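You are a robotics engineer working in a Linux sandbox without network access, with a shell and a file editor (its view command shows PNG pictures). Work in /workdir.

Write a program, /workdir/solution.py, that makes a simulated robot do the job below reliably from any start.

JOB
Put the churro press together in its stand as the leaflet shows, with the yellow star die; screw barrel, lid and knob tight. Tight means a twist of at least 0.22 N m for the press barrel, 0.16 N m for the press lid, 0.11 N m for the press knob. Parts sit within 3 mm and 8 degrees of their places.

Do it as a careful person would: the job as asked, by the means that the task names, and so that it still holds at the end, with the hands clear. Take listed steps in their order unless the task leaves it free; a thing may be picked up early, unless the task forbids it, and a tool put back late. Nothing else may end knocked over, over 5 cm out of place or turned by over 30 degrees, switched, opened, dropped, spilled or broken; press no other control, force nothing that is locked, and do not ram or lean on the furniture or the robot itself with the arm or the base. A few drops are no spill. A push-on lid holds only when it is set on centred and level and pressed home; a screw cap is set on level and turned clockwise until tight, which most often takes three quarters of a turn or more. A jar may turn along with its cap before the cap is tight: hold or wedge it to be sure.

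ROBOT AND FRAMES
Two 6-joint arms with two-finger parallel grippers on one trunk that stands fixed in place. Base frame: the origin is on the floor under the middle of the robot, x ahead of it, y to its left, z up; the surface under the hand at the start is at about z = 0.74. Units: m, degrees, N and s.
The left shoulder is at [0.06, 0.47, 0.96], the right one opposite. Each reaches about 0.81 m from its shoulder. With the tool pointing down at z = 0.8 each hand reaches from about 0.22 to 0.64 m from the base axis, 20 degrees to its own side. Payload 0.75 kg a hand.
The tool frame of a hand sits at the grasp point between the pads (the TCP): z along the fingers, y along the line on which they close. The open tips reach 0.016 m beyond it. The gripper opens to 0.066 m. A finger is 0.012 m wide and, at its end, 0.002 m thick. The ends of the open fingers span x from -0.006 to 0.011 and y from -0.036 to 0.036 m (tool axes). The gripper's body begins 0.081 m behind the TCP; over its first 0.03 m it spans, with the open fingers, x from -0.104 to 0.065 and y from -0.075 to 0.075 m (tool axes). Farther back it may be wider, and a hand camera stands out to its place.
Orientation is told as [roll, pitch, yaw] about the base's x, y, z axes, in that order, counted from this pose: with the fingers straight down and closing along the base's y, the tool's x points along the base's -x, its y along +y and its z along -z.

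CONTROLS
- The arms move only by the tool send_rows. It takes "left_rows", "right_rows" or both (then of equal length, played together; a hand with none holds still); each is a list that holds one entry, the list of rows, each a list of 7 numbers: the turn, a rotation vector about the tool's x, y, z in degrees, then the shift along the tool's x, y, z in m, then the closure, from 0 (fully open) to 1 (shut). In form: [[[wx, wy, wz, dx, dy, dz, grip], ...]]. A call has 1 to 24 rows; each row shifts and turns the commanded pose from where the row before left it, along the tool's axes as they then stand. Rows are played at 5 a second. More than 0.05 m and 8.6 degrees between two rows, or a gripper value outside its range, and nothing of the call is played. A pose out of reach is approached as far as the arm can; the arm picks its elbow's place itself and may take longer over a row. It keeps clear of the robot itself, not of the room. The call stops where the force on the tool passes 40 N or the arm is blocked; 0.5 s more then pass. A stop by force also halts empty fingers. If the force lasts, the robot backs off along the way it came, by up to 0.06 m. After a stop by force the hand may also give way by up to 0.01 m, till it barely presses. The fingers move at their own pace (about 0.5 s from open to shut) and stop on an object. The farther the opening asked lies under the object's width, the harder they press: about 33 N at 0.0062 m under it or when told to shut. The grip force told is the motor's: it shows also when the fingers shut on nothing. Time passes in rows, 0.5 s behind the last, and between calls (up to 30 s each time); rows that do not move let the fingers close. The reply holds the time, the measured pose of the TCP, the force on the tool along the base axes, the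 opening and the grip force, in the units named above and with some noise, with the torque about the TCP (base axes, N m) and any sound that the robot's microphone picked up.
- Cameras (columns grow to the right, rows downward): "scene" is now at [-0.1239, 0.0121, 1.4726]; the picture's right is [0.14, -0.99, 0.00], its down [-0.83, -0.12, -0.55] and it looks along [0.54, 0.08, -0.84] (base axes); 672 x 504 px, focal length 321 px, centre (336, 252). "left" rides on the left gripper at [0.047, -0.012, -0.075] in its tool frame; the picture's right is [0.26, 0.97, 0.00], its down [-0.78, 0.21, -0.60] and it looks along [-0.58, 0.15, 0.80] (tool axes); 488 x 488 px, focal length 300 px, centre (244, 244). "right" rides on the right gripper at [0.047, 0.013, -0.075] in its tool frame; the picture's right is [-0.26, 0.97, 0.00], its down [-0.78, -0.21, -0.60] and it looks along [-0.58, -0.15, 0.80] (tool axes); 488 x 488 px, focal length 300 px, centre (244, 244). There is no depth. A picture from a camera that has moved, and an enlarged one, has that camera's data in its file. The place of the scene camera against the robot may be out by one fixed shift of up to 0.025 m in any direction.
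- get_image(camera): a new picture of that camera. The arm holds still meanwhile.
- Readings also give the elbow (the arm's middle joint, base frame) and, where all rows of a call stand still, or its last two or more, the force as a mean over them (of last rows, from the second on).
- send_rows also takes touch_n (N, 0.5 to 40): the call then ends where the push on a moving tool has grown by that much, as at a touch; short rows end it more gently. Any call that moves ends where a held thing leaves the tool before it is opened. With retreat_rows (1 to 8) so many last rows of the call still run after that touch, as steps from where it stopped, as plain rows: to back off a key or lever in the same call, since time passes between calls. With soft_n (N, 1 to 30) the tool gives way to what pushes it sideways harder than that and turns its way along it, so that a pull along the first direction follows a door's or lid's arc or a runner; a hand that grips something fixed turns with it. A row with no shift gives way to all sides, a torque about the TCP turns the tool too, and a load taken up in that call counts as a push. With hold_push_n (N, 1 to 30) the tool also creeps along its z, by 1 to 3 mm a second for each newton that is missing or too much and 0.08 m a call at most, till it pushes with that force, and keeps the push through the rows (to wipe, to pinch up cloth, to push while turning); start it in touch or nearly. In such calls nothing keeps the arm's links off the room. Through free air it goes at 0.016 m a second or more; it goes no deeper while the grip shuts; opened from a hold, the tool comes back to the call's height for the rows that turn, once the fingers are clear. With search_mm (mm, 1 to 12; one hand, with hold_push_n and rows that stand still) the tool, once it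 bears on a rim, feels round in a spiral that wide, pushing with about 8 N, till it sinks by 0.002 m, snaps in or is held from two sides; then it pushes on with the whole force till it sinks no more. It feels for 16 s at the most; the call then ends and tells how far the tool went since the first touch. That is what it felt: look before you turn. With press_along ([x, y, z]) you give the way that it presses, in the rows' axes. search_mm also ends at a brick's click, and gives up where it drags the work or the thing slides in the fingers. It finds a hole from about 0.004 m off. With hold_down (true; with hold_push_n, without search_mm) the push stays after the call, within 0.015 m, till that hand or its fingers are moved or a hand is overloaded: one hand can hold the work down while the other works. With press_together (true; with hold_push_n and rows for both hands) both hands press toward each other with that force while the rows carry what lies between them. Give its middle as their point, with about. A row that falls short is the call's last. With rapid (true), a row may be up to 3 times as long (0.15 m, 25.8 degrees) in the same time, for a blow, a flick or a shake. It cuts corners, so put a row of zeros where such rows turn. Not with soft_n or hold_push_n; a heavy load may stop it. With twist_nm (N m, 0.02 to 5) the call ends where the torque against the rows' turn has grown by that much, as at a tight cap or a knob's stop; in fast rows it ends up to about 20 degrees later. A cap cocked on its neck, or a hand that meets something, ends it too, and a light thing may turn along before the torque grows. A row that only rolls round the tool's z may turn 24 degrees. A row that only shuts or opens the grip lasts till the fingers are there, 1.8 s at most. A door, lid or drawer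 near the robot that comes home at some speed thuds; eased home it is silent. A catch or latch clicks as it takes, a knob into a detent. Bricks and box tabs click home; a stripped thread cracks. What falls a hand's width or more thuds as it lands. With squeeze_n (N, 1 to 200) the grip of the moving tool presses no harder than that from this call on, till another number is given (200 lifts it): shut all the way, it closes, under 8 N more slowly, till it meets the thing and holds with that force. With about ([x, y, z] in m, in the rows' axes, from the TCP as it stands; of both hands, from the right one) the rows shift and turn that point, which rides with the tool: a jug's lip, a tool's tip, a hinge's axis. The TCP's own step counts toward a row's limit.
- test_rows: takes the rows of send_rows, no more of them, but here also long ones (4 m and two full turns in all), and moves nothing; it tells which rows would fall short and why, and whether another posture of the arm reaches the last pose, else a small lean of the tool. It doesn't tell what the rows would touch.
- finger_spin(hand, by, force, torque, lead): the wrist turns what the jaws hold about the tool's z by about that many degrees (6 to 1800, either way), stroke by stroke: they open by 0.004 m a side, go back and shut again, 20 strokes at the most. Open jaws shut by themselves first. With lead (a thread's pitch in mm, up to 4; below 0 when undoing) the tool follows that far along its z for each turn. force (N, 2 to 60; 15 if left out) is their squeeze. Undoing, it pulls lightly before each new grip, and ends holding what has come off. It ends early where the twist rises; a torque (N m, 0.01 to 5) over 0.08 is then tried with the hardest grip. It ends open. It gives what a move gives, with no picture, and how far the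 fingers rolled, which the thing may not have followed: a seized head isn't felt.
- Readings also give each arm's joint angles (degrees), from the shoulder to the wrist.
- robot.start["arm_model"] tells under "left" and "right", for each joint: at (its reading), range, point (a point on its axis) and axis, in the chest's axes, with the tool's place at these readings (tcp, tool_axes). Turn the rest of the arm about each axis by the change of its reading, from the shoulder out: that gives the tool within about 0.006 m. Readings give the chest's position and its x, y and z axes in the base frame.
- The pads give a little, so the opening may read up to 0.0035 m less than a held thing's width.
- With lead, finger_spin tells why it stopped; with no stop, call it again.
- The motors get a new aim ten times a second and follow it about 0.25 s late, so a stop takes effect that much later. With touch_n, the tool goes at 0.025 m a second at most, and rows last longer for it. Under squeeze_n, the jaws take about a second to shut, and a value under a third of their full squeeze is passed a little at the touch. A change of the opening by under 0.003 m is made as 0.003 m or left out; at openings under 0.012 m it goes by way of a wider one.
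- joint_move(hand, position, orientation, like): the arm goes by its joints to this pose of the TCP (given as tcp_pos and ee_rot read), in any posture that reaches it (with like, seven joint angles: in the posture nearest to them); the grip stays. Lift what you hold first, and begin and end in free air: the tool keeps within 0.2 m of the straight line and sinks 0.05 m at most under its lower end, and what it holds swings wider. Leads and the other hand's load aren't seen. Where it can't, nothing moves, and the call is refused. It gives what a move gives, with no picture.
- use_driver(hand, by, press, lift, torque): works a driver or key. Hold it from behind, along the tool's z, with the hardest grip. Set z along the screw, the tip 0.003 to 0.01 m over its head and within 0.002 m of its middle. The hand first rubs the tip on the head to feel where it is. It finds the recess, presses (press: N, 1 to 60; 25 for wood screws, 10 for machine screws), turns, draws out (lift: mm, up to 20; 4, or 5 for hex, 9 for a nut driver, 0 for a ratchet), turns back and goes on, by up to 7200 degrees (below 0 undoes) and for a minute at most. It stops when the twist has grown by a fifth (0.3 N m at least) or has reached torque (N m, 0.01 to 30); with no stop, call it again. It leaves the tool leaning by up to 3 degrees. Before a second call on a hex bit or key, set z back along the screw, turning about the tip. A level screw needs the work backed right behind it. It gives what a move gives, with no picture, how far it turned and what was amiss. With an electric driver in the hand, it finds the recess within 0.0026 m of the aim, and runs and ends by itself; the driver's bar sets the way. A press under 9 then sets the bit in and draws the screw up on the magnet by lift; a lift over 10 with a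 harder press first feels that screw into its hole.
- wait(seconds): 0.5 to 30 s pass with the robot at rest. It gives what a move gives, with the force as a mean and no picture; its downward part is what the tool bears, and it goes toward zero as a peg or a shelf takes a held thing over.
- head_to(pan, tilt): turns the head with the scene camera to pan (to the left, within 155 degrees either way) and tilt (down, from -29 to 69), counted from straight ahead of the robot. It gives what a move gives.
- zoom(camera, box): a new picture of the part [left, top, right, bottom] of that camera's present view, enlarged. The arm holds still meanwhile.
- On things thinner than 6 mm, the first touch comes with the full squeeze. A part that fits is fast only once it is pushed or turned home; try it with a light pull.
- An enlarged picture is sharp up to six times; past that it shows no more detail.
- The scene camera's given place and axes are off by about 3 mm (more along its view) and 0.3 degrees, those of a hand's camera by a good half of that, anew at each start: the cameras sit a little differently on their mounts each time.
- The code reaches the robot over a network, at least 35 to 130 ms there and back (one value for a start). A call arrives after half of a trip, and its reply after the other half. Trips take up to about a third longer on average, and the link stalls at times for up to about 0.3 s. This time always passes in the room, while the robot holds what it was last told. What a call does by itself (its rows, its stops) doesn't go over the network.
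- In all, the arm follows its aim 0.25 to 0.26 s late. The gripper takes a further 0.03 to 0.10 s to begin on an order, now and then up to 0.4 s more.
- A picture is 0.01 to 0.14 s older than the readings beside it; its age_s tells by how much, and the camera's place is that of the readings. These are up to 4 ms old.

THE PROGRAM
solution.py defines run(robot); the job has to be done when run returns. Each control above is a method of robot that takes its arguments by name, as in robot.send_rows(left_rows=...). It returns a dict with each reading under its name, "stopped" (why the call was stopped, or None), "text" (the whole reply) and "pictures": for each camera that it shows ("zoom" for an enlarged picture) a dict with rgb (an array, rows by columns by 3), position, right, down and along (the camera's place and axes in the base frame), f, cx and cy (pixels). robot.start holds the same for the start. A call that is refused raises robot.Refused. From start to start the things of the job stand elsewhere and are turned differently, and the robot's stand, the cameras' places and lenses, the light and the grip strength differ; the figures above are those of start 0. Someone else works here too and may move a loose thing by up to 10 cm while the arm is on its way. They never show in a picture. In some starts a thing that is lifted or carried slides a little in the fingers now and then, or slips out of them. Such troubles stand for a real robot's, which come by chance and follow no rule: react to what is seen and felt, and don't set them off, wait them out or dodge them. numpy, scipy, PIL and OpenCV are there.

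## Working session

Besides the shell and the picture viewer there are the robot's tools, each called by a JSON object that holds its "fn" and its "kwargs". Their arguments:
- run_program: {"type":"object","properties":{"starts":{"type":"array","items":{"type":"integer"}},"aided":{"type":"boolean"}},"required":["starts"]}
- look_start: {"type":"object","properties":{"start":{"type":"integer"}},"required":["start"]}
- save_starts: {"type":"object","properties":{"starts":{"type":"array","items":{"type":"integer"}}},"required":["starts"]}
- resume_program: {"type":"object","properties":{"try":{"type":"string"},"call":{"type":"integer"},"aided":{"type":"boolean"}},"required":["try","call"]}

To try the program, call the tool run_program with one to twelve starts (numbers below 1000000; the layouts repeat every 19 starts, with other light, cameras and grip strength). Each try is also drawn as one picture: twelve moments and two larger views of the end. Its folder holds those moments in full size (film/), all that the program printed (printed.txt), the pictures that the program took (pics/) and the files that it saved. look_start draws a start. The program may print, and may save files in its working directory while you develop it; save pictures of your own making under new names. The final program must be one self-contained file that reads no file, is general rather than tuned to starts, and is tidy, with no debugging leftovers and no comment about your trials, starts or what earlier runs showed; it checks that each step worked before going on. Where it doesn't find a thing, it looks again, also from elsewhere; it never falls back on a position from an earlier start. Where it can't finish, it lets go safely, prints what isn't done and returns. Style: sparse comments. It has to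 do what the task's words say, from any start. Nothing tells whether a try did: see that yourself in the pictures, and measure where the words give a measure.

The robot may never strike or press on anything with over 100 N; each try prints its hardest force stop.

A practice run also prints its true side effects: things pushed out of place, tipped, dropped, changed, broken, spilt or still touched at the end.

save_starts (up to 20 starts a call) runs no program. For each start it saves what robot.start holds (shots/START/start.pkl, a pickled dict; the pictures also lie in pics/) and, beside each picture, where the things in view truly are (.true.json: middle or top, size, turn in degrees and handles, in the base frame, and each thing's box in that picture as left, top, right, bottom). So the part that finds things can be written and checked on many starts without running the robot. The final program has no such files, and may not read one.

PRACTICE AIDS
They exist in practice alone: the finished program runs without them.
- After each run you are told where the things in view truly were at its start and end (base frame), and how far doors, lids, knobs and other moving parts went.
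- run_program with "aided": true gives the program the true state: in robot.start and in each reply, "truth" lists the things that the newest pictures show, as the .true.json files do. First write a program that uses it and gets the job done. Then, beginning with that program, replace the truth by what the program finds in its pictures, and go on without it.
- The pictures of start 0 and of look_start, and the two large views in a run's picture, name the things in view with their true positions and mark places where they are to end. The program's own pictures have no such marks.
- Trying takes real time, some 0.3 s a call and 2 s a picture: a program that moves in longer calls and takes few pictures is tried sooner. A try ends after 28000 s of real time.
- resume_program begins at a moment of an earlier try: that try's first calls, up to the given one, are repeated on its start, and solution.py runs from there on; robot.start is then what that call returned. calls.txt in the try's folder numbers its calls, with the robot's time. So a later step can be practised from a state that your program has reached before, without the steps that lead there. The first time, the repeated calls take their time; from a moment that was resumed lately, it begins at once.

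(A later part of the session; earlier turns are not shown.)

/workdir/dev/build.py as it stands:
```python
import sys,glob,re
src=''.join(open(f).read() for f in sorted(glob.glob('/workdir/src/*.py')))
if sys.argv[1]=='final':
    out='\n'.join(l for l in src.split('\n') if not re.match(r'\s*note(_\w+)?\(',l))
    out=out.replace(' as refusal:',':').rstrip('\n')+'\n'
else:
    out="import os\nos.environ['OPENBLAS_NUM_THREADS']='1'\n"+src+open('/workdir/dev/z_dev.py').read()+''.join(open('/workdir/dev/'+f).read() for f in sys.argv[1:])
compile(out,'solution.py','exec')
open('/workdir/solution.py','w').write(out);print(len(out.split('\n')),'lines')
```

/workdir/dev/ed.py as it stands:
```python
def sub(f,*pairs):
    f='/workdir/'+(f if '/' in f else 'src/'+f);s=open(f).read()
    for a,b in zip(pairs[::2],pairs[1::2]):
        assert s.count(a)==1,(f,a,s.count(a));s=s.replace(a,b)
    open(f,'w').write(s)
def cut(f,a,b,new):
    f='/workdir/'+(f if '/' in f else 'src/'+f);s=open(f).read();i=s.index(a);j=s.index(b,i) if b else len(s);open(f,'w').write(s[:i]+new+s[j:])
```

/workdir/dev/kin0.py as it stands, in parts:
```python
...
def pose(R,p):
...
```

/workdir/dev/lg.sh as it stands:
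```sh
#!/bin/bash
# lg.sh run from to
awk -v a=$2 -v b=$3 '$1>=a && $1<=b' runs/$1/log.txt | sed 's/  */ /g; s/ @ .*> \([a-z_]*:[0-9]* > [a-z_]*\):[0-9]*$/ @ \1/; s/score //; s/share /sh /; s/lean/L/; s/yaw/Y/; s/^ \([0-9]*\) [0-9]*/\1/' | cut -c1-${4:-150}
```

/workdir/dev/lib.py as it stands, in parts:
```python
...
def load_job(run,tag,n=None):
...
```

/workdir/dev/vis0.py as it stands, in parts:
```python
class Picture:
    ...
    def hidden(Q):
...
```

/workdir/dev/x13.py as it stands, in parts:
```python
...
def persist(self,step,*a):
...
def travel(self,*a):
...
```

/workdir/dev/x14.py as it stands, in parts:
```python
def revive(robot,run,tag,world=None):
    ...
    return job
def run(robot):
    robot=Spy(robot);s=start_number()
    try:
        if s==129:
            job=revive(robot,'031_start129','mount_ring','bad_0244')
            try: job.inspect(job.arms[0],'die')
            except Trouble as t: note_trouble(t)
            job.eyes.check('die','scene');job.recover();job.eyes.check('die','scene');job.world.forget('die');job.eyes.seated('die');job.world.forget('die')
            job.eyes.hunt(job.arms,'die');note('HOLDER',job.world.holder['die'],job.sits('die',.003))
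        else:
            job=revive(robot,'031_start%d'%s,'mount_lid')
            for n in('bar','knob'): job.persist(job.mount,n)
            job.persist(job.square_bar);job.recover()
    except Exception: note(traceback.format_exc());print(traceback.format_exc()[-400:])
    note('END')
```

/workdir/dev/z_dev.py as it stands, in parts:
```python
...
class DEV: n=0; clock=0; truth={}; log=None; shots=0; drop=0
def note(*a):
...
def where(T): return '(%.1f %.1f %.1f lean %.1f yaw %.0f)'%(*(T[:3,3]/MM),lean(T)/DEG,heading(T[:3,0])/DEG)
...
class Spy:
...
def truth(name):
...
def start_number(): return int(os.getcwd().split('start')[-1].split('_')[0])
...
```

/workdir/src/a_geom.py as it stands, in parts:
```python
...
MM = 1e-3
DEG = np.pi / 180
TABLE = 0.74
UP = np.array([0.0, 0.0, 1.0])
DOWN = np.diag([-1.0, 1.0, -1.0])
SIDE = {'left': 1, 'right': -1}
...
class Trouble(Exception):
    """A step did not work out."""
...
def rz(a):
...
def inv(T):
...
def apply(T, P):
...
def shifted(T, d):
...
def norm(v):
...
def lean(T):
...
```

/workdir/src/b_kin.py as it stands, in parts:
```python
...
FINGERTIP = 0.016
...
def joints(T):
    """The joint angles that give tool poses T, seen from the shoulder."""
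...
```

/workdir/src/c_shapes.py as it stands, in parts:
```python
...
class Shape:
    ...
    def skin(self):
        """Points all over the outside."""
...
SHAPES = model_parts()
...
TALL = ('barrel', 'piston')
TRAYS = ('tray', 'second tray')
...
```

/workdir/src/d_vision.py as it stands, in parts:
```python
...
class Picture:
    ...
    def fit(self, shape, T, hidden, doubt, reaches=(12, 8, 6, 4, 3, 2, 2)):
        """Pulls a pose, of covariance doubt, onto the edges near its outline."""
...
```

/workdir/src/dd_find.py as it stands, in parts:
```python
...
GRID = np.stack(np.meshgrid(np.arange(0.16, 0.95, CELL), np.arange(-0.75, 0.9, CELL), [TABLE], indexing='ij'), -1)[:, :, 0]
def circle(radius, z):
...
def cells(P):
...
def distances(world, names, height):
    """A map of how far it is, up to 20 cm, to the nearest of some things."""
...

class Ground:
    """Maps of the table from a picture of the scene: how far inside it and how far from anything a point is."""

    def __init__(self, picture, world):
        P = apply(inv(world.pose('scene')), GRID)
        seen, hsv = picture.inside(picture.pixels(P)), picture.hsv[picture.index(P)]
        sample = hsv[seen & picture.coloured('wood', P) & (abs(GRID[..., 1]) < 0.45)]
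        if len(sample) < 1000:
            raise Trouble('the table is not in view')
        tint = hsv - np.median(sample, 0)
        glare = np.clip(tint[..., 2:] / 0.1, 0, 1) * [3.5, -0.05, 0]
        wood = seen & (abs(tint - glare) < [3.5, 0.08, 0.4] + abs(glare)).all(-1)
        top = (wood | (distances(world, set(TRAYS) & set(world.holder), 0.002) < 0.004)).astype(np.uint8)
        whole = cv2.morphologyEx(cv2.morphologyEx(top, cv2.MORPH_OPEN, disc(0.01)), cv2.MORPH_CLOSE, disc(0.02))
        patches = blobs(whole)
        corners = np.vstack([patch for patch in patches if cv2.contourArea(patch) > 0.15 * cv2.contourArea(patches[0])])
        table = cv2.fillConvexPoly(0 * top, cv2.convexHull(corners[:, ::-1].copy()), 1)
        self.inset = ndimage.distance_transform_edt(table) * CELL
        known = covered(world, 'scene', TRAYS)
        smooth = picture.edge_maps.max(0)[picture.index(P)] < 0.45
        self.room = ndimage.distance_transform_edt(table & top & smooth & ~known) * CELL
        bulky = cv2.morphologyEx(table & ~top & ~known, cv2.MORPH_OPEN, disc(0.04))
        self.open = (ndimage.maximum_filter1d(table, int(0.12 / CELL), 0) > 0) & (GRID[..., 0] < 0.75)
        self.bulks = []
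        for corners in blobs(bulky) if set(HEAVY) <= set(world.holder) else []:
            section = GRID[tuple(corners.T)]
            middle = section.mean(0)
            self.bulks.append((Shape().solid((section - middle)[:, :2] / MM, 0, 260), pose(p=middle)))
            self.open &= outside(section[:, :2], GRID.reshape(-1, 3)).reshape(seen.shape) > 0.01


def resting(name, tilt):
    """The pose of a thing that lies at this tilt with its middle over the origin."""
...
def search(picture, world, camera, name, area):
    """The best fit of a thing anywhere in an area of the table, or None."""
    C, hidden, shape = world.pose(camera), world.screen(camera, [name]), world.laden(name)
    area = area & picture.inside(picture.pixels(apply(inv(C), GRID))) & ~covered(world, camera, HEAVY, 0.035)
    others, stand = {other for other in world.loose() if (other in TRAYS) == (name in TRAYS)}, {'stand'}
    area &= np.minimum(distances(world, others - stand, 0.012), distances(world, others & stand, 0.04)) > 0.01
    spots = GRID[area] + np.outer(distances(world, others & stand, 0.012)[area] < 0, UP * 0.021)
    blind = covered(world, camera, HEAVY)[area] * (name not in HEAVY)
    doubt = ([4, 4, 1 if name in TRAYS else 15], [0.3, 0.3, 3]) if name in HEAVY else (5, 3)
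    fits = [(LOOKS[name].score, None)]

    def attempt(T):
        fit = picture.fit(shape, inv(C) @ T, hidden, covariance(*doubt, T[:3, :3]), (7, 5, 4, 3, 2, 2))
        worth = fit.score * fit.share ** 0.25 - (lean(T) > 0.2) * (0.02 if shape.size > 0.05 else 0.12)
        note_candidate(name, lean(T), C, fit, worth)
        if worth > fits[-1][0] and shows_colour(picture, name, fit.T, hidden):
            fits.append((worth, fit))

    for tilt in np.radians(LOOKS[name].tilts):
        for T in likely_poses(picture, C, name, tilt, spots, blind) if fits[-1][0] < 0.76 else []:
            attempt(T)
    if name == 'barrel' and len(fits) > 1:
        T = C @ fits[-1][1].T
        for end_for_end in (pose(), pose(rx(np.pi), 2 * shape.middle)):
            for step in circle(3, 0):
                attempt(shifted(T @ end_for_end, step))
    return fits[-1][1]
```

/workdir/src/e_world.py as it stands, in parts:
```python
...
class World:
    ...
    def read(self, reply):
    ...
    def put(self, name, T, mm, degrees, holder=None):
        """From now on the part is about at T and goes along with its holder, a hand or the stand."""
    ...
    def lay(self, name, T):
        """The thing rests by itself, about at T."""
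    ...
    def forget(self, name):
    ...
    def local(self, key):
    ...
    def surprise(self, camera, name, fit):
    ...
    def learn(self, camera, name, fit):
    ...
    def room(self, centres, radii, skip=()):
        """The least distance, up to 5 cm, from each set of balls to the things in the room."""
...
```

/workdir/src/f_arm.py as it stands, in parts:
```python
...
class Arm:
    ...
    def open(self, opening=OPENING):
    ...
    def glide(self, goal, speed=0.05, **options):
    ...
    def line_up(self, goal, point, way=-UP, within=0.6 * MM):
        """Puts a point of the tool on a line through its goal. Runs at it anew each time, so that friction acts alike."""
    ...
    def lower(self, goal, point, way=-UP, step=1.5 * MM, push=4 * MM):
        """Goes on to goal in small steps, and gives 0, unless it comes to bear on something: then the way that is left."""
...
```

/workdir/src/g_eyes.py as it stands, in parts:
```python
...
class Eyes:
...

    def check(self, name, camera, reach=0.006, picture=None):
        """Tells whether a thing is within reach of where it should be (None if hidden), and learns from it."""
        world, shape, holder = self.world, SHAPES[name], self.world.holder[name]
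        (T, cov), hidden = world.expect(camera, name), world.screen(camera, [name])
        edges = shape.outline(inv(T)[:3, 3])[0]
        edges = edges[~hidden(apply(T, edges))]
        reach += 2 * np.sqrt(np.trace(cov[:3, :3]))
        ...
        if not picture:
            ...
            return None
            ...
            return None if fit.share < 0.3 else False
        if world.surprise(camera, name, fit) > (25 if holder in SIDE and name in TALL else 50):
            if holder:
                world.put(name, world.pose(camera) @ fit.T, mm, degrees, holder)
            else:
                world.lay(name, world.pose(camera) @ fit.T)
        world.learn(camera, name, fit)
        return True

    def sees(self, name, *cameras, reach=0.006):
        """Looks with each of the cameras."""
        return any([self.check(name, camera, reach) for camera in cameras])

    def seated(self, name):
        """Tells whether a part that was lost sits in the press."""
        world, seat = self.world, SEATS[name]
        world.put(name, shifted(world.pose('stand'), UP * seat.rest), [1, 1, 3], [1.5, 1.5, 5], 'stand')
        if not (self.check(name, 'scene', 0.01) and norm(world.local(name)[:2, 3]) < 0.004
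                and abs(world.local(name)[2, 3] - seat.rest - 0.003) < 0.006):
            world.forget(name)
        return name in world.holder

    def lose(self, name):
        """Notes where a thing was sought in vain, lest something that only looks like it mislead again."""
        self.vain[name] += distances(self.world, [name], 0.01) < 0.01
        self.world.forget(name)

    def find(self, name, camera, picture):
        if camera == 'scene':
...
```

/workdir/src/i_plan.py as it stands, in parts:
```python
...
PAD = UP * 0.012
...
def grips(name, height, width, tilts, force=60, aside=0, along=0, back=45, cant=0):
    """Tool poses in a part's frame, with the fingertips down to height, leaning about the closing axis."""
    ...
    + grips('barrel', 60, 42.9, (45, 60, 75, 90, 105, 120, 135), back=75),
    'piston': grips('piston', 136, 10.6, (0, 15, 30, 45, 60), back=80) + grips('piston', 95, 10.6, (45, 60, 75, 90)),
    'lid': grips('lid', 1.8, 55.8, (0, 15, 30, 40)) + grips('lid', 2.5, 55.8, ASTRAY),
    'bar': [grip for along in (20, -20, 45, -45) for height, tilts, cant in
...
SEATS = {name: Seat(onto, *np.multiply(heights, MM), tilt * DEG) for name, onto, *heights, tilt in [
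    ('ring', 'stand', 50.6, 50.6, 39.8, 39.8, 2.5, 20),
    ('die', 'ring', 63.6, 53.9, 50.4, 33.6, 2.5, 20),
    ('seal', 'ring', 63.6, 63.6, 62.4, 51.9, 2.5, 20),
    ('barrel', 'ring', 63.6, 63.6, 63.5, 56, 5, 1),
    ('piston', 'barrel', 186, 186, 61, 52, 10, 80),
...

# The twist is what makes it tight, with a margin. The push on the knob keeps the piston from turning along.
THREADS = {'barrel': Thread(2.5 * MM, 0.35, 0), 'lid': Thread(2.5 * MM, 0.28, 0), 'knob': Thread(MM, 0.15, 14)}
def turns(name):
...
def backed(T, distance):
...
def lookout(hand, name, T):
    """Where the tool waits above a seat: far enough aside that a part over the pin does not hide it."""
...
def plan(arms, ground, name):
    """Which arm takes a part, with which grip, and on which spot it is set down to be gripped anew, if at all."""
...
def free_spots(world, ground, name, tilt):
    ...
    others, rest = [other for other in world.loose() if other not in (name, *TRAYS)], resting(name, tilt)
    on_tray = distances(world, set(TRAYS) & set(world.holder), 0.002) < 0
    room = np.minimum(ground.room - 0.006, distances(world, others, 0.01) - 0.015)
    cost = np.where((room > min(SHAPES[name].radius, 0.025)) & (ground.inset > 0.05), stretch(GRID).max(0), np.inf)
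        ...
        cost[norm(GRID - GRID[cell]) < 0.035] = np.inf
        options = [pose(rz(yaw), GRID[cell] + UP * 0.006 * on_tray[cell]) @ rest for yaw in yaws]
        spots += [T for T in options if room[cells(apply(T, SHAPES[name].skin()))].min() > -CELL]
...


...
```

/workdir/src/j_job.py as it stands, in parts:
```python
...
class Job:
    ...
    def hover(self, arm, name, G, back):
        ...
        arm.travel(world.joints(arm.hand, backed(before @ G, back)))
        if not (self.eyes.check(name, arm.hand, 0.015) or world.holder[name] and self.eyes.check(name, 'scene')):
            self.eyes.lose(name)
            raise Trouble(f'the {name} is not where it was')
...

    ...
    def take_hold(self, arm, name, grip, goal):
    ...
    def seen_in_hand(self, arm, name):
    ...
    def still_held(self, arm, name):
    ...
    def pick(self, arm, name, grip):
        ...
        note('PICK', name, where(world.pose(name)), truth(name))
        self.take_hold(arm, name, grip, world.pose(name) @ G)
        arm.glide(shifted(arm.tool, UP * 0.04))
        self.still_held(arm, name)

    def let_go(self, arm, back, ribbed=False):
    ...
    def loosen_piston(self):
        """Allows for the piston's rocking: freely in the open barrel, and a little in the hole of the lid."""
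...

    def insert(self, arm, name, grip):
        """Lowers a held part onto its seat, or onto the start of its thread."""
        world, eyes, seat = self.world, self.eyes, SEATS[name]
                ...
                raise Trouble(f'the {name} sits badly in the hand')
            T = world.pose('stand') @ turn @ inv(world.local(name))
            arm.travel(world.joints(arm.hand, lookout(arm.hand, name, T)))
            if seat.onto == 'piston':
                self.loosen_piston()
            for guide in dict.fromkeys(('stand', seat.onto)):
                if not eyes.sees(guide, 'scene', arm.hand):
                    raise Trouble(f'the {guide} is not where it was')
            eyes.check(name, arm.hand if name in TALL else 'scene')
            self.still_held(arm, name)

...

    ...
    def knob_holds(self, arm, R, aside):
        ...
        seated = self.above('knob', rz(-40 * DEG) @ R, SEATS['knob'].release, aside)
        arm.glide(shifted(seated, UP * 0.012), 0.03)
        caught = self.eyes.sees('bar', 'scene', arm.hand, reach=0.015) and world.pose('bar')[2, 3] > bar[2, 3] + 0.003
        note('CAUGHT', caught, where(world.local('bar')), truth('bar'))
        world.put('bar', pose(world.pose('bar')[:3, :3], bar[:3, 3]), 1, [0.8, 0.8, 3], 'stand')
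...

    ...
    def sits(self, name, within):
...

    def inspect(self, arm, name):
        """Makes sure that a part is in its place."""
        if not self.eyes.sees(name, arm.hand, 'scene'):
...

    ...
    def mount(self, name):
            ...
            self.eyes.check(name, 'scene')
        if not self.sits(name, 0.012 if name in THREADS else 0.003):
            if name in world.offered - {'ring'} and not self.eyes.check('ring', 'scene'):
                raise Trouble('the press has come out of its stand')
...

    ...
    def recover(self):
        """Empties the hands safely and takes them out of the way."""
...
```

```bash
cd /workdir && sed -n '1,160p' src/c_shapes.py
```

```text
# ------------------------------------------------------------------ shapes

def polygon(sides, flats):
    a = (np.arange(sides) + 0.5) * 2 * np.pi / sides
    return np.stack([np.cos(a), np.sin(a)], 1) * flats / 2 / np.cos(np.pi / sides)


def rectangle(x, y):
    return np.array([[x, y], [-x, y], [-x, -y], [x, -y]]) / 2


def faces(section):
    out = unit((np.roll(section, -1, 0) - section)[:, ::-1] * [1, -1])
    return out, (out * section).sum(1)


def outside(section, P):
    """How far points lie outside a section (a radius or a convex polygon)."""
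    if np.ndim(section) == 0:
        return np.hypot(P[:, 0], P[:, 1]) - section
    out, reach = faces(section)
    return (P[:, :2] @ out.T - reach).max(1)


def crossing(section, o, d, grow):
    """Where rays o + t d enter and leave an endless prism."""
    if np.ndim(section) == 0:
        a = np.maximum((d * d).sum(1), 1e-12)
        b = (o * d).sum(1) / a
        root = np.sqrt(np.maximum(b * b - ((o * o).sum(1) - (section + grow) ** 2) / a, 0))
        return -b - root, -b + root
    out, reach = faces(section)
    rate = d @ out.T + 1e-12
    t = (reach + grow - o @ out.T) / rate
    return np.where(rate < 0, t, -9).max(1), np.where(rate > 0, t, 9).min(1)


class Shape:
    """A stack of hollow prisms along z, with the edges that show in pictures. Given in mm."""

    def __init__(self):
        self.solids = []
        self.edges = np.zeros((0, 13))

    def solid(self, section, z0, z1, hole=None):
        self.solids.append((section * MM, z0 * MM, z1 * MM, None if hole is None else hole * MM))
        self.height = max(solid[2] for solid in self.solids)
        self.radius = max(np.max(norm(np.atleast_1d(solid[0]))) for solid in self.solids)
        self.middle, self.size = UP * self.height / 2, np.hypot(self.radius, self.height / 2)
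        return self

    def edge(self, P, along, radius=0, first=0, second=0):
        """Points of an edge, rounded by radius between the normals of its two faces."""
        columns = [P * MM, along + 0 * P, first + 0 * P, second + 0 * P, np.full((len(P), 1), radius * MM)]
        self.edges = np.vstack([self.edges, np.hstack(columns)])
        return self

    def rim(self, section, z, n, radius=0):
        if np.ndim(section) == 0:
            a = np.linspace(0, 2 * np.pi, n, endpoint=False)
            out = np.stack([np.cos(a), np.sin(a), 0 * a], 1)
            return self.edge(out * (section - radius) + UP * (z - radius), np.cross(UP, out), radius, out, UP)
        corners = np.c_[section, np.full(len(section), z)]
        t = np.linspace(0.07, 0.93, n)[:, None]
        for A, B in zip(corners, np.roll(corners, -1, 0)):
            out = unit(np.cross(B - A, UP))
            self.edge(A + t * (B - A) - radius * (out + UP), unit(B - A), radius, out, UP)
        return self

    def wall(self, section, z0, z1, n):
        Z = np.linspace(z0, z1, n + 2)[1:-1, None] * UP
        if np.ndim(section) == 0:
            return self.edge(Z, UP, section).edge(Z, -UP, section)
        for corner in section:
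            self.edge(Z + [*corner, 0], UP)
        return self

    def distance(self, P):
        least = np.full(len(P), 9.0)
        for section, z0, z1, hole in self.solids:
            side = outside(section, P) if hole is None else np.maximum(outside(section, P), -outside(hole, P))
            end = np.maximum(z0 - P[:, 2], P[:, 2] - z1)
            least = np.minimum(least, np.where((side > 0) & (end > 0), np.hypot(side, end), np.maximum(side, end)))
        return least

    def hides(self, P, eye, grow=-0.15 * MM):
        d = eye - P
        hidden = np.zeros(len(P), bool)
        for section, z0, z1, hole in self.solids:
            a, b = crossing(section, P[:, :2], d[:, :2], grow)
            t = (np.array([[z0 - grow], [z1 + grow]]) - P[:, 2]) / (d[:, 2] + 1e-12)
            a, b = np.maximum(np.maximum(a, t.min(0)), 0), np.minimum(np.minimum(b, t.max(0)), 1)
            hit = b > a
            if hole is not None:
                c, e = crossing(hole, P[:, :2], d[:, :2], -grow)
                hit &= (c > a) | (e < b)
            hidden |= hit
        return hidden

    def outline(self, eye):
        """The edge points that show from eye, and their directions."""
        P, along, first, second, radius = np.split(self.edges, [3, 6, 9, 12], 1)
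        view = eye - P
        view = view - along * (view * along).sum(1)[:, None]
        n = unit(np.cross(along, view))
        n *= np.where((n * (first + second)).sum(1) < 0, -1, 1)[:, None]
        s = np.minimum(radius / np.maximum(norm(view), 1e-9)[:, None], 1)
        n = n * np.sqrt(1 - s * s) + unit(view) * s
        P = P + radius * n
        ok = (radius[:, 0] == 0) | (((n * first).sum(1) >= 0) & ((n * second).sum(1) >= 0))
        ok &= ~self.hides(P, eye)
        return P[ok], along[ok]

    def skin(self):
        """Points all over the outside."""
        rings = []
        for section, z0, z1, _ in self.solids:
            if np.ndim(section) == 0:
                round_it = unit(polygon(16, 1)) * section
            else:
                round_it = np.vstack([section + t * (np.roll(section, 1, 0) - section) for t in np.arange(6) / 6])
            for z in np.linspace(z0, z1, 2 + int((z1 - z0) / 0.025)):
                rings.append(np.c_[round_it, np.full(len(round_it), z)])
        return np.vstack(rings)


def model_parts():
    nut, socket, plank = polygon(6, 51), polygon(6, 52.15), rectangle(119.7, 21.8)
    return {
        'stand': Shape().solid(rectangle(137.2, 137.2), 0, 26.6).solid(40, 27, 39.75, 15.7)
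        .solid(40, 38.75, 50.6, socket).rim(rectangle(140, 140), 28, 20, 4).rim(40, 50.6, 64).rim(40, 28, 64)
        .wall(40, 28, 50.6, 8).rim(socket, 50.6, 12).rim(socket, 39.75, 12).rim(15.7, 39.75, 40).rim(15.7, 28, 40),
        'ring': Shape().solid(nut, 0, 2.9, 13.9).solid(nut, 0, 23.8, 21.06).rim(nut, 23.8, 12).rim(nut, 0, 12)
        .wall(nut, 0, 23.8, 8).rim(21.06, 23.8, 64).rim(13.9, 2.9, 40).rim(13.9, 0, 40).rim(21.06, 2.9, 40),
        'die': Shape().solid(20.4, 9.7, 17.8).solid(11, 0, 17.8).rim(20.4, 17.8, 64).rim(20.4, 9.7, 64)
        .wall(20.4, 9.7, 17.8, 3).rim(11, 0, 32).wall(11, 0, 9.7, 4),
        'seal': Shape().solid(20.35, 0, 3.7, 17.43).rim(20.35, 3.7, 64).rim(20.35, 0, 64).rim(17.43, 3.7, 64)
        .rim(17.43, 0, 64),
        'barrel': Shape().solid(20.5, 0, 12).solid(21.47, 10, 105).solid(21.47, 10, 129.7, 19)
        .solid(23.55, 116, 128, 19).rim(19, 129.7, 64).rim(22.6, 129.7, 64).wall(23.55, 116, 128, 5)
        .wall(21.47, 12, 116, 30).rim(20.5, 0, 64).rim(17.6, 0, 64).rim(21.5, 115.5, 64),
        'piston': Shape().solid(16.9, 0, 16.3).solid(5.3, 0, 170.5).solid(2.92, 0, 194.7).rim(16.9, 16.3, 64)
        .rim(16.9, 0, 64).wall(16.9, 0, 16.3, 8).wall(5.3, 16.3, 170.5, 60).rim(5.3, 170.5, 24)
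        .wall(2.92, 170.5, 194.7, 22).rim(2.92, 195.6, 32, 0.9).rim(5.3, 16.3, 24),
        'lid': Shape().solid(27.9, 0, 13.5, 6.42).solid(11.9, 12.5, 21.5, 6.42).rim(27.9, 13.5, 64).rim(27.9, 0, 64)
        .wall(27.9, 0, 13.5, 4).rim(11.9, 21.5, 40).rim(11.9, 13.5, 40).rim(6.42, 21.5, 32),
        'bar': Shape().solid(plank, 0, 15.5, 3.55).rim(plank, 15.5, 20).rim(plank, 0, 20).wall(plank, 0, 15.5, 4)
        .rim(3.55, 15.5, 24),
        'knob': Shape().solid(14.1, 14.1, 23.4).solid(14.85, 14.1, 22).solid(9.4, 0, 16).rim(14.85, 24.2, 64, 2.2)
        .rim(14.85, 14.1, 64).wall(14.85, 14.1, 22, 4).rim(9.4, 0, 40).wall(9.4, 0, 14.1, 5),
    }


def model_others(die):
    tray = Shape().solid(rectangle(256, 196), 0, 4).solid(rectangle(257, 197), 0, 11, rectangle(250, 190))
    tray.rim(rectangle(259, 199), 12, 30, 2.5).rim(rectangle(249, 189), 11, 14).rim(rectangle(257, 197), 0, 20)
    holders = {name: Shape().solid(r, 0, z, hole).rim(r, z, 48).rim(hole, z, 48).rim(r, 0, 48).rim(hole, 0, 48)
               for name, r, hole, z in (('piston holder', 22.8, 18.8, 12), ('die holder', 15.2, 12.2, 12))}
    return {'tray': tray, 'second tray': tray, 'green die': die, 'white die': die, **holders}
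```

```bash
cd /workdir && sed -n '/^FINGER/,$p' src/b_kin.py; dev/lg.sh 036_start148 0 2000 170 | grep -E "DROP|FIND piston |PLAN piston|TROUBLE" | head -12; cat dev/w6.py; ls runs/036_start148/*.pkl; cp $(ls runs/036_start148/fit/*survey.jpg | tail -1) v/a.jpg; python3 -c "
import cv2;a=cv2.imread('v/a.jpg');cv2.imwrite('v/a.png',a[150:800,500:1600])"
```

```text
FINGERTIP = 0.016
FINGER = MM * np.array([[x, y, z] for z, xs, thick in ((16, (-6, 7), 2), (-45, (-22, 22), 23), (-82, (-22, 22), 26))
                        for x in xs for y in (0, thick)])
MOUNT = {hand: pose(Rotation.from_matrix([[0.2535 * s, -0.777, -0.5765],
                                          [0.967, 0.204 * s, 0.151 * s],
                                          [0.0, -0.596, 0.803]]).as_matrix(), [0.0476, -0.0125 * s, -0.0758])
         for hand, s in SIDE.items()}


def frames(q):
    """The six joints' frames and the tool's, seen from the shoulder."""
    q = (np.asarray(q) - [0, 0, np.pi / 2, 0, 0, 0])[..., None, None]
    A = np.zeros(q.shape[:-2] + (4, 4))
    A[..., :3, :3] = np.eye(3) + np.sin(q) * TURNS + (1 - np.cos(q)) * (TURNS @ TURNS)
    A[..., :3, 3], A[..., 3, 3] = LINKS, 1
    F = [A[..., 0, :, :]]
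    for i in range(1, 6):
        F.append(F[-1] @ A[..., i, :, :])
    return np.stack(F + [F[-1] @ FLANGE], -3)


def joints(T):
    """The joint angles that give tool poses T, seen from the shoulder."""
    upper, bend, fore = norm(LINKS[2]), np.arctan2(LINKS[2, 0], LINKS[2, 2]), 0.3
    x, y, z = np.moveaxis(T[..., :3, 3] - (LINKS[5, 0] + FLANGE[0, 3]) * T[..., :3, 2], -1, 0)
    span = np.sqrt(x * x + y * y + z * z)
    rise = np.arccos(np.clip((upper ** 2 + span ** 2 - fore ** 2) / (2 * upper * span), -1, 1))
    elbow = np.arccos(np.clip((span ** 2 - upper ** 2 - fore ** 2) / (2 * upper * fore), -1, 1))
    q = np.stack([np.arctan2(y, x), np.arctan2(np.hypot(x, y), z) - rise - bend, elbow + bend] + 3 * [0 * x], -1)
    M = np.swapaxes(frames(q)[..., 2, :3, :3], -1, -2) @ T[..., :3, :3] @ FLANGE[:3, :3].T
    q[..., 3] = np.arctan2(M[..., 1, 0], -M[..., 2, 0])
    q[..., 4] = np.arccos(np.clip(M[..., 0, 0], -1, 1))
    q[..., 5] = np.arctan2(M[..., 0, 1], M[..., 0, 2])
    return q


def leeway(q):
    """How far the joints are from their limits; below 0 where a pose is out of reach."""
    return np.minimum(q - LOWEST, HIGHEST - q).min(-1)


def jacobian(F, point):
    axes = np.einsum('ijk,ik->ij', F[:6, :3, :3], AXES)
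    return np.c_[np.cross(axes, point - F[:6, :3, 3]), axes].T


def hand_balls(opening):
    """Balls (x, y, z, radius) that cover the gripper, in the tool's frame."""
    tip, root = FINGER[:4], FINGER[4:8]
    corners = np.array([tip + t * (root - tip) for t in (0, 0.07, 0.15, 0.25, 0.37, 0.5, 0.65, 0.82, 1, 1.2)])
    finger = np.concatenate([corners, (corners[:, :2] + corners[:, 2:]) / 2], 1).reshape(-1, 3)
    finger = np.c_[finger + [0, opening / 2, 0], np.zeros(len(finger))]
    rail = [[x, y, -0.1, 0.022] for x in (-0.014, 0.014) for y in np.linspace(-0.058, 0.058, 6)]
    housing = [[x, y, -0.103, 0.026] for x in (-0.082, -0.055, -0.03, 0.043) for y in (-0.025, 0, 0.025)]
    rest = [[0.05, 0, -0.085, 0.028], [-0.07, 0, -0.135, 0.04], [0, 0, -0.14, 0.05], [0, 0, -0.19, 0.045]]
    return np.vstack([finger, finger * [1, -1, 1, 1], rail, housing, rest])


def arm_balls(F, balls):
    """The hand's balls and those of the links, for arms with frames F."""
    T = F[..., -1, :, :]
    hand = balls[:, :3] @ np.swapaxes(T[..., :3, :3], -1, -2) + T[..., None, :3, 3]
    shoulder, elbow, wrist = (F[..., i, None, :3, 3] for i in (1, 2, 4))
    t = np.linspace(0, 1, 8)[:, None]
    centres = np.concatenate([hand, elbow + t * (wrist - elbow), elbow + t[1:4] * (shoulder - elbow)], -2)
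    return centres, np.r_[balls[:, 3], np.full(11, 0.042)]


13 FIND piston scene 0.82 (505.3 -422.5 747.2 L 1.1 Y 0) TRUE@13 [0.51, -0.424, 0.838] y179 t0
13 FIND piston holder scene 0.85 (487.1 -337.4 746.2 L 0.0 Y 0) None
490 PLAN piston right tilt 15 cost 0.5 (direct 0.5, first 0.0 last 0.4) 0
506 DROP piston 0.78
509 TROUBLE the right arm was stopped @ follow:990 > play
522 FIND piston scene 0.71 (425.8 -100.0 763.5 L 95.5 Y 101) TRUE@522 [0.524, -0.08, 0.751] y-71 t94
523 PLAN piston left tilt 60 cost inf (direct inf, first inf last 0.4) 0
523 TROUBLE no arm can bring the piston @ fetch:1642 > plan
532 FIND piston scene 0.73 (425.8 -100.0 763.5 L 95.4 Y 101) TRUE@532 [0.524, -0.08, 0.751] y-71 t94
533 PLAN piston left tilt 60 cost inf (direct inf, first inf last 0.4) 0
533 TROUBLE no arm can bring the piston @ fetch:1642 > plan
542 FIND piston scene None TRUE@542 [0.524, -0.08, 0.751] y-71 t94
exec(open('/workdir/dev/lib.py').read())
j=load_job('031_start128','mount_lid');w=j.world
rng=np.random.default_rng(0)
for k in range(8):
    p=[rng.uniform(.24,.5),rng.uniform(-.3,.3),TABLE] if k else [.243,-.175,TABLE]
    T=pose(rz(rng.uniform(0,6.3)),p)@resting('bar',90*DEG);w.lay('bar',T);t=time.time()
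    try: plan(j.arms,j.eyes.ground,'bar')
    except Trouble as e: print(e)
    print(np.round(p,2),time.time()-t)
runs/036_start148/bad_0366.pkl
runs/036_start148/bad_0522.pkl
runs/036_start148/bad_0532.pkl
runs/036_start148/bad_0542.pkl
runs/036_start148/bad_0570.pkl
runs/036_start148/bad_0586.pkl
runs/036_start148/bad_0602.pkl
runs/036_start148/bad_0618.pkl
runs/036_start148/calls.pkl
runs/036_start148/cp_mount_barrel.pkl
runs/036_start148/cp_mount_die.pkl
runs/036_start148/cp_mount_ring.pkl
runs/036_start148/cp_mount_seal.pkl
runs/036_start148/cp_prepare.pkl
runs/036_start148/cp_recover.pkl
```

View /workdir/v/a.png

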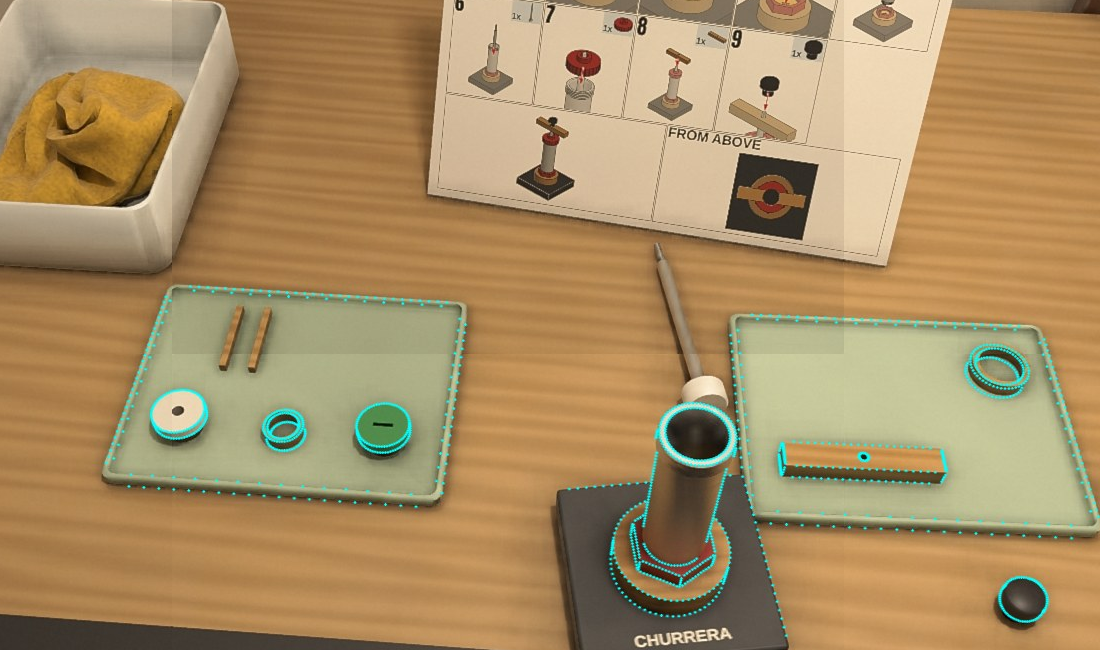

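```bash
cd /workdir && cat > dev/e1.py <<'E'
exec(open('/workdir/dev/ed.py').read())
sub('g_eyes.py',"""    def check(self, name, camera, reach=0.006, picture=None):
        \"\"\"Tells whether a thing is within reach of where it should be (None if hidden), and learns from it.\"\"\"
""","""    def check(self, name, camera, reach=0.006, picture=None, rival=0.0):
        \"\"\"Looks for a thing near where it should be. Gives the fit's score, False if it is gone, None if hidden.\"\"\"
""","""        if world.surprise(camera, name, fit) > (25 if holder in SIDE and name in TALL else 50):
            if holder:
""","""        if world.surprise(camera, name, fit) > (25 if holder in SIDE and name in TALL else 50):
            if fit.score < rival - 0.1:
                return None
            if holder:
""","""        world.learn(camera, name, fit)
        return True

    def sees(self, name, *cameras, reach=0.006):
        \"\"\"Looks with each of the cameras.\"\"\"
        return any([self.check(name, camera, reach) for camera in cameras])
""","""        world.learn(camera, name, fit)
        return fit.score

    def sees(self, name, *cameras, reach=0.006):
        \"\"\"Looks with each of the cameras; a poor fit does not overrule a good one.\"\"\"
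        best = 0.0
        for camera in cameras:
            best = max(best, self.check(name, camera, reach, rival=best) or 0.0)
        return best > 0

    def examine(self, name, hand):
        \"\"\"Looks at a part from close by. One that seems sunk into the table or tray stands on its head.\"\"\"
        world = self.world
        if not self.check(name, hand, 0.015):
            return world.holder[name] and self.check(name, 'scene')
        T = world.pose(name)
        floor = TABLE + 0.006 * on_tray(world)[cells(T[:3, 3])]
        if name in ('die', 'knob') and lean(T) < 20 * DEG and T[2, 3] < floor - 0.007:
            world.lay(name, pose(p=[*apply(T, SHAPES[name].middle)[:2], floor]) @ resting(name, np.pi))
            return self.check(name, hand, 0.015)
        return True
""")
sub('dd_find.py',"""class Ground:
""","""def on_tray(world, margin=0.0):
    return distances(world, set(TRAYS) & set(world.holder), 0.002) < margin


class Ground:
""","(wood | (distances(world, set(TRAYS) & set(world.holder), 0.002) < 0.004))","(wood | on_tray(world, 0.004))",
"""    area &= np.minimum(distances(world, others - stand, 0.012), distances(world, others & stand, 0.04)) > 0.01
""","""    area &= ~ndimage.binary_fill_holes(distances(world, others - stand - set(TRAYS), 0.012) < 0.01)
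    area &= (distances(world, others & stand, 0.04) > 0.01) & ~(on_tray(world, 0.01) & (name in TRAYS))
""")
sub('i_plan.py',"""    on_tray = distances(world, set(TRAYS) & set(world.holder), 0.002) < 0
""","""    floor = GRID + UP * 0.006 * on_tray(world)[..., None]
""","GRID[cell] + UP * 0.006 * on_tray[cell]","floor[cell]",
"""+ grips('piston', 95, 10.6, (45, 60, 75, 90)),""","""+ grips('piston', 95, 10.6, (45, 60, 75, 90))
    + grips('piston', 60, 10.6, (90, 112, 135)),""")
sub('j_job.py',"""        if not (self.eyes.check(name, arm.hand, 0.015) or world.holder[name] and self.eyes.check(name, 'scene')):
""","""        if not self.eyes.examine(name, arm.hand):
""","""        self.take_hold(arm, name, grip, world.pose(name) @ G)
        arm.glide(shifted(arm.tool, UP * 0.04))
        self.still_held(arm, name)
""","""        goal = world.pose(name) @ G
        lift = SEATS[name].over + 0.02 - world.local(name)[2, 3] if world.holder[name] else 0.04
        self.take_hold(arm, name, grip, goal)
        arm.glide(shifted(arm.tool, UP * lift))
        if not self.seen_in_hand(arm, name):
            # Whatever the fingers may hold goes back to where it came from.
            arm.lower(goal, PAD, step=4 * MM)
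            self.eyes.lose(name)
            self.let_go(arm, grip.back)
            raise Trouble(f'the {name} did not come along')
        note('  in hand', name, '%.1f' % (arm.opening / MM), where(pose(DOWN) @ self.world.local(name)), truth(name))
""","""    def insert(self, arm, name, grip):
""","""    def sight_seat(self, arm, name, T):
        \"\"\"Looks at the stand and at what a held part goes onto, with the tool at or near T.\"\"\"
        onto = SEATS[name].onto
        for step in (0 * UP, *circle(25, 8)[:4]):
            arm.travel(self.world.joints(arm.hand, shifted(T, step)))
            if onto == 'piston':
                self.loosen_piston()
            if all(self.eyes.sees(guide, 'scene', arm.hand) for guide in dict.fromkeys(('stand', onto))):
                return
        raise Trouble(f'the {onto} is not where it was')

    def insert(self, arm, name, grip):
""","""            T = world.pose('stand') @ turn @ inv(world.local(name))
            arm.travel(world.joints(arm.hand, lookout(arm.hand, name, T)))
            if seat.onto == 'piston':
                self.loosen_piston()
            for guide in dict.fromkeys(('stand', seat.onto)):
                if not eyes.sees(guide, 'scene', arm.hand):
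                    raise Trouble(f'the {guide} is not where it was')
""","""            self.sight_seat(arm, name, lookout(arm.hand, name, world.pose('stand') @ turn @ inv(world.local(name))))
""","""        arm.glide(shifted(seated, UP * 0.012), 0.03)
        caught = self.eyes.sees('bar', 'scene', arm.hand, reach=0.015) and world.pose('bar')[2, 3] > bar[2, 3] + 0.003
""","""        arm.glide(shifted(seated, UP * 0.016), 0.03)
        world.put('bar', shifted(bar, UP * 0.012), [1, 1, 8], [0.8, 0.8, 5], 'stand')
        caught = not (self.eyes.sees('bar', 'scene', arm.hand) and world.pose('bar')[2, 3] < bar[2, 3] + 0.005)
""","""    def inspect(self, arm, name):
""","""    def in_ring(self, name):
        *aside, height = apply(inv(self.world.pose('stand')) @ self.world.pose(name), SHAPES[name].middle)
        return name in TAMPING and norm(aside) < 0.008 and height < SEATS[name].over

    def tamp(self, arm, name):
        \"\"\"Levels a part that lies cocked in the ring, by setting both fingertips on it.\"\"\"
        world, top = self.world, SEATS[name].rest + SHAPES[name].height
        T = world.pose('stand') @ turns('any') @ pose(DOWN, UP * (top + FINGERTIP + MM))
        q = world.joints(arm.hand, backed(T, 0.04))
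        arm.open(TAMPING[name])
        for wrist in np.radians([-60, 0, 60]):
            best = abs(q[:, 5] - wrist).argmin()
            arm.travel(q[best])
            arm.line_up(backed(T[best], 0.025), PAD, within=MM)
            left = arm.lower(T[best], PAD, step=2.5 * MM)
            note('TAMP', name, 'left %.1f' % (left / MM))
            arm.glide(backed(T[best], 0.04))
        world.put(name, shifted(world.pose('stand'), UP * SEATS[name].rest), [0.5, 0.5, 1.5], 1, 'stand')

    def inspect(self, arm, name):
""","""        if not self.sits(name, 0.012 if name in THREADS else 0.003):
            if name in""","""        if self.in_ring(name) and not self.sits(name, 2.5 * MM):
            self.tamp(arm, name)
        elif not self.sits(name, 0.012 if name in THREADS else 0.003):
            if name in""")
sub('i_plan.py',"""# The twist is what""","""# The opening at which both fingertips bear on a part inside the ring.
TAMPING = {'die': 0.022, 'seal': 0.03}

# The twist is what""")
E
python3 dev/e1.py && sed -n '/^def search/,/spots = /p' src/dd_find.py
```

```text
def search(picture, world, camera, name, area):
    """The best fit of a thing anywhere in an area of the table, or None."""
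    C, hidden, shape = world.pose(camera), world.screen(camera, [name]), world.laden(name)
    area = area & picture.inside(picture.pixels(apply(inv(C), GRID))) & ~covered(world, camera, HEAVY, 0.035)
    others, stand = {other for other in world.loose() if (other in TRAYS) == (name in TRAYS)}, {'stand'}
    area &= ~ndimage.binary_fill_holes(distances(world, others - stand - set(TRAYS), 0.012) < 0.01)
    area &= (distances(world, others & stand, 0.04) > 0.01) & ~(on_tray(world, 0.01) & (name in TRAYS))
    spots = GRID[area] + np.outer(distances(world, others & stand, 0.012)[area] < 0, UP * 0.021)
```

```bash
cd /workdir && export OPENBLAS_NUM_THREADS=1 && cat > dev/e1.py <<'E'
exec(open('/workdir/dev/ed.py').read())
sub('dd_find.py',"""def on_tray(world, margin=0.0):
    return distances(world, set(TRAYS) & set(world.holder), 0.002) < margin
""","""def floor(world):
    \"\"\"A map of the height at which things rest: on the table, on a tray or on the plate of the stand.\"\"\"
    tray, plate = (distances(world, set(names) & set(world.holder), 0.002) < 0 for names in (TRAYS, ['stand']))
    return TABLE + np.maximum(0.006 * tray, 0.028 * plate)
""","(wood | on_tray(world, 0.004))","(wood | (distances(world, set(TRAYS) & set(world.holder), 0.002) < 0.004))",
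"others - stand - set(TRAYS)","others - stand","""    area &= (distances(world, others & stand, 0.04) > 0.01) & ~(on_tray(world, 0.01) & (name in TRAYS))
""","""    area &= distances(world, others & stand, 0.04) > 0.01
""")
sub('i_plan.py',"""    floor = GRID + UP * 0.006 * on_tray(world)[..., None]
""","""    surface = np.dstack([GRID[..., :2], floor(world)])
""","floor[cell]","surface[cell]")
sub('g_eyes.py',"""        T = world.pose(name)
        floor = TABLE + 0.006 * on_tray(world)[cells(T[:3, 3])]
        if name in ('die', 'knob') and lean(T) < 20 * DEG and T[2, 3] < floor - 0.007:
            world.lay(name, pose(p=[*apply(T, SHAPES[name].middle)[:2], floor]) @ resting(name, np.pi))
""","""        T = world.pose(name)
        level = floor(world)[cells(T[:3, 3])]
        if name in ('die', 'knob') and lean(T) < 20 * DEG and 0.006 < level - T[2, 3] < 0.02:
            world.lay(name, pose(p=[*apply(T, SHAPES[name].middle)[:2], level]) @ resting(name, np.pi))
""")
E
python3 dev/e1.py; for p in die knob; do grep -h "PICK $p " runs/0[23]*/log.txt | awk '{printf "%d\n", $7}' | sort -n | uniq -c | awk '{printf "%s:%s ", $2,$1}'; echo; done
cat > dev/w6.py <<'E'
exec(open('/workdir/dev/lib.py').read())
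DEV.log=open('/dev/null','w')
for run,tag,name,tilts in [('036_start148','mount_barrel','piston',[94]),('036_start135','mount_seal','barrel',[90]),('036_start136','mount_ring','die',[180,42]),('036_start141','mount_bar','knob',[180,70])]:
    j=load_job(run,tag);w=j.world;rng=np.random.default_rng(0)
    for a in j.arms: w.q[a.hand]=a.home
    F=floor(w)
    for k in range(10):
        while 1:
            p=[rng.uniform(.26,.55),rng.uniform(-.35,.2),TABLE];p[2]=F[cells(np.array(p))];yaw=rng.uniform(0,6.3)
            if not k and name=='piston': p,yaw=[.524,-.08,TABLE],101*DEG
            T=pose(rz(yaw),p)@resting(name,tilts[k%len(tilts)]*DEG)
            if w.room(apply(T,SHAPES[name].skin())[None],0,[name])[0]>-.001: break
        w.lay(name,T);t=time.time()
        try: a,g,s=plan(j.arms,j.eyes.ground,name);r=(a.hand,round(g.tilt/DEG),s is not None and where(s))
        except Trouble as e: r=e
        print(name,np.round(p[:2],2),round(yaw/DEG),round(lean(T)/DEG),r,'%.0fs'%(time.time()-t))
E
python3 dev/w6.py
```

```text
729:1 739:6 740:11 741:3 745:5 746:6 747:5 748:11 749:4 751:5 773:5 774:2 787:4 788:1 789:2 
728:1 730:1 738:1 739:42 740:13 745:11 746:6 747:2 748:1 753:1 755:1 766:1 772:1 
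piston [ 0.52 -0.08] 101 94 ('right', 90, '(599.7 -104.7 757.7 lean 94.0 yaw -135)') 14s
piston [0.26 0.1 ] 329 94 ('right', 75, '(398.0 -71.0 740.0 lean 0.0 yaw 0)') 5s
piston [0.31 0.12] 195 94 ('left', 60, False) 0s
piston [ 0.35 -0.12] 10 94 ('right', 45, False) 0s
piston [ 0.44 -0.14] 360 94 ('right', 45, False) 0s
piston [0.54 0.03] 235 94 ('left', 60, False) 0s
piston [ 0.47 -0.06] 112 94 ('right', 90, '(398.0 -71.0 740.0 lean 0.0 yaw 0)') 5s
piston [ 0.52 -0.23] 225 94 ('right', 60, False) 0s
piston [ 0.38 -0.01] 359 94 ('right', 60, False) 0s
piston [0.38 0.05] 257 94 ('left', 45, '(398.0 -71.0 740.0 lean 0.0 yaw 0)') 6s
barrel [ 0.44 -0.2 ] 15 90 ('right', 45, '(279.0 -183.0 740.0 lean 0.0 yaw 0)') 4s
barrel [ 0.51 -0.33] 263 90 ('right', 45, '(279.0 -183.0 740.0 lean 0.0 yaw 0)') 5s
barrel [0.31 0.12] 195 90 ('left', 45, '(275.5 -148.0 740.0 lean 0.0 yaw 0)') 3s
barrel [ 0.44 -0.14] 360 90 ('right', 45, '(279.0 -183.0 740.0 lean 0.0 yaw 0)') 4s
barrel [0.54 0.03] 235 90 ('left', 45, '(275.5 -148.0 740.0 lean 0.0 yaw 0)') 3s
barrel [ 0.46 -0.14] 49 90 ('right', 45, '(279.0 -183.0 740.0 lean 0.0 yaw 0)') 4s
barrel [ 0.47 -0.06] 112 90 ('left', 75, '(412.0 -71.0 740.0 lean 0.0 yaw 0)') 4s
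barrel [ 0.52 -0.23] 225 90 ('right', 45, '(279.0 -183.0 740.0 lean 0.0 yaw 0)') 4s
barrel [0.33 0.13] 21 90 ('right', 45, '(279.0 -183.0 740.0 lean 0.0 yaw 0)') 4s
barrel [ 0.49 -0.22] 19 90 ('right', 60, '(279.0 -183.0 740.0 lean 0.0 yaw 0)') 4s
die [ 0.44 -0.2 ] 15 180 ('right', 135, '(461.8 -7.2 758.5 lean 82.0 yaw 135)') 11s
die [0.26 0.1 ] 329 42 ('left', 30, '(394.5 -36.0 740.0 lean 0.0 yaw 0)') 3s
die [0.44 0.05] 196 180 ('left', 135, '(432.2 40.2 758.5 lean 82.0 yaw -45)') 12s
die [0.53 0.1 ] 1 42 ('left', 45, '(394.5 -36.0 740.0 lean 0.0 yaw 0)') 3s
die [ 0.51 -0.33] 263 180 ('right', 135, '(461.8 -7.2 758.5 lean 82.0 yaw 135)') 11s
die [0.54 0.03] 235 42 ('left', 15, False) 0s
die [ 0.47 -0.06] 112 180 ('left', 135, '(432.2 40.2 758.5 lean 82.0 yaw -45)') 12s
die [0.4  0.14] 337 42 ('right', 0, False) 0s
die [ 0.52 -0.23] 225 180 ('right', 135, '(461.8 -7.2 758.5 lean 82.0 yaw 135)') 11s
die [0.28 0.11] 284 42 ('left', 45, '(394.5 -36.0 740.0 lean 0.0 yaw 0)') 3s
knob [ 0.44 -0.2 ] 15 180 ('right', 135, '(447.0 -12.7 754.1 lean 88.0 yaw 180)') 12s
knob [0.44 0.05] 196 70 ('left', 30, '(384.0 34.0 740.0 lean 0.0 yaw 0)') 3s
knob [0.53 0.1 ] 1 180 ('left', 135, '(447.0 10.7 754.1 lean 88.0 yaw 0)') 12s
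knob [0.3  0.02] 234 70 ('right', 90, '(298.7 -17.2 754.1 lean 88.0 yaw 45)') 11s
knob [ 0.44 -0.14] 360 180 ('right', 135, '(447.0 -12.7 754.1 lean 88.0 yaw 180)') 11s
knob [0.54 0.03] 235 70 ('left', 45, '(384.0 34.0 740.0 lean 0.0 yaw 0)') 3s
knob [ 0.46 -0.14] 49 180 ('right', 135, '(447.0 -12.7 754.1 lean 88.0 yaw 180)') 11s
knob [0.4  0.14] 337 70 ('right', 30, '(384.0 34.0 740.0 lean 0.0 yaw 0)') 3s
knob [ 0.36 -0.04] 116 180 ('right', 135, '(447.0 -12.7 754.1 lean 88.0 yaw 180)') 11s
knob [ 0.43 -0.16] 141 70 ('right', 45, '(384.0 34.0 740.0 lean 0.0 yaw 0)') 3s
```

```bash
cd /workdir && cat > dev/e1.py <<'E'
exec(open('/workdir/dev/ed.py').read())
cut('dev/x14.py','def run(robot):',None,'''def run(robot):
    robot=Spy(robot);s=start_number()
    try:
        tag,names={142:('ring',['die','seal']),136:('ring',['die']),141:('bar',['knob']),143:('bar',['knob']),146:('bar',['knob']),148:('barrel',['piston'])}[s]
        job=revive(robot,'036_start%d'%s,'mount_'+tag)
        job.world.forget(names[0]);job.world.offered.add(names[0]);job.recover()
        for n in names: job.persist(job.mount,n)
        if n=='knob': job.persist(job.square_bar)
        job.recover()
    except Exception: note(traceback.format_exc());print(traceback.format_exc()[-400:])
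    note('END')
''')
E
python3 dev/e1.py; python3 dev/build.py x14.py; dev/lg.sh 036_start136 180 200 | grep -E "DROP|TROUBLE|regained";  dev/lg.sh 036_start143 854 862 | grep -E "DROP|TROUBLE|regained"; grep CHECKPOINT runs/036_start146/log.txt | tail -2; sed -n '213,217p' runs/036_start142/calls.txt | cut -c1-100
```

```text
2126 lines
182 DROP die 0.47
185 regained [ 0.02 1.02 0.25 -0.06 0.2 0.05]
185 TROUBLE the left arm was stopped @ follow:990 > play
854 DROP knob 0.71
857 regained [ 0.04 1.01 0.37 0. -0. 0.04]
857 TROUBLE the right arm was stopped @ follow:990 > play
 903  1270 CHECKPOINT mount_bar 903
1176  1671 CHECKPOINT recover 1176
213 343.5 s send_rows
214 346.8 s send_rows
215 347.6 s joint_move
216 348.8 s send_rows
217 349.7 s send_rows
```

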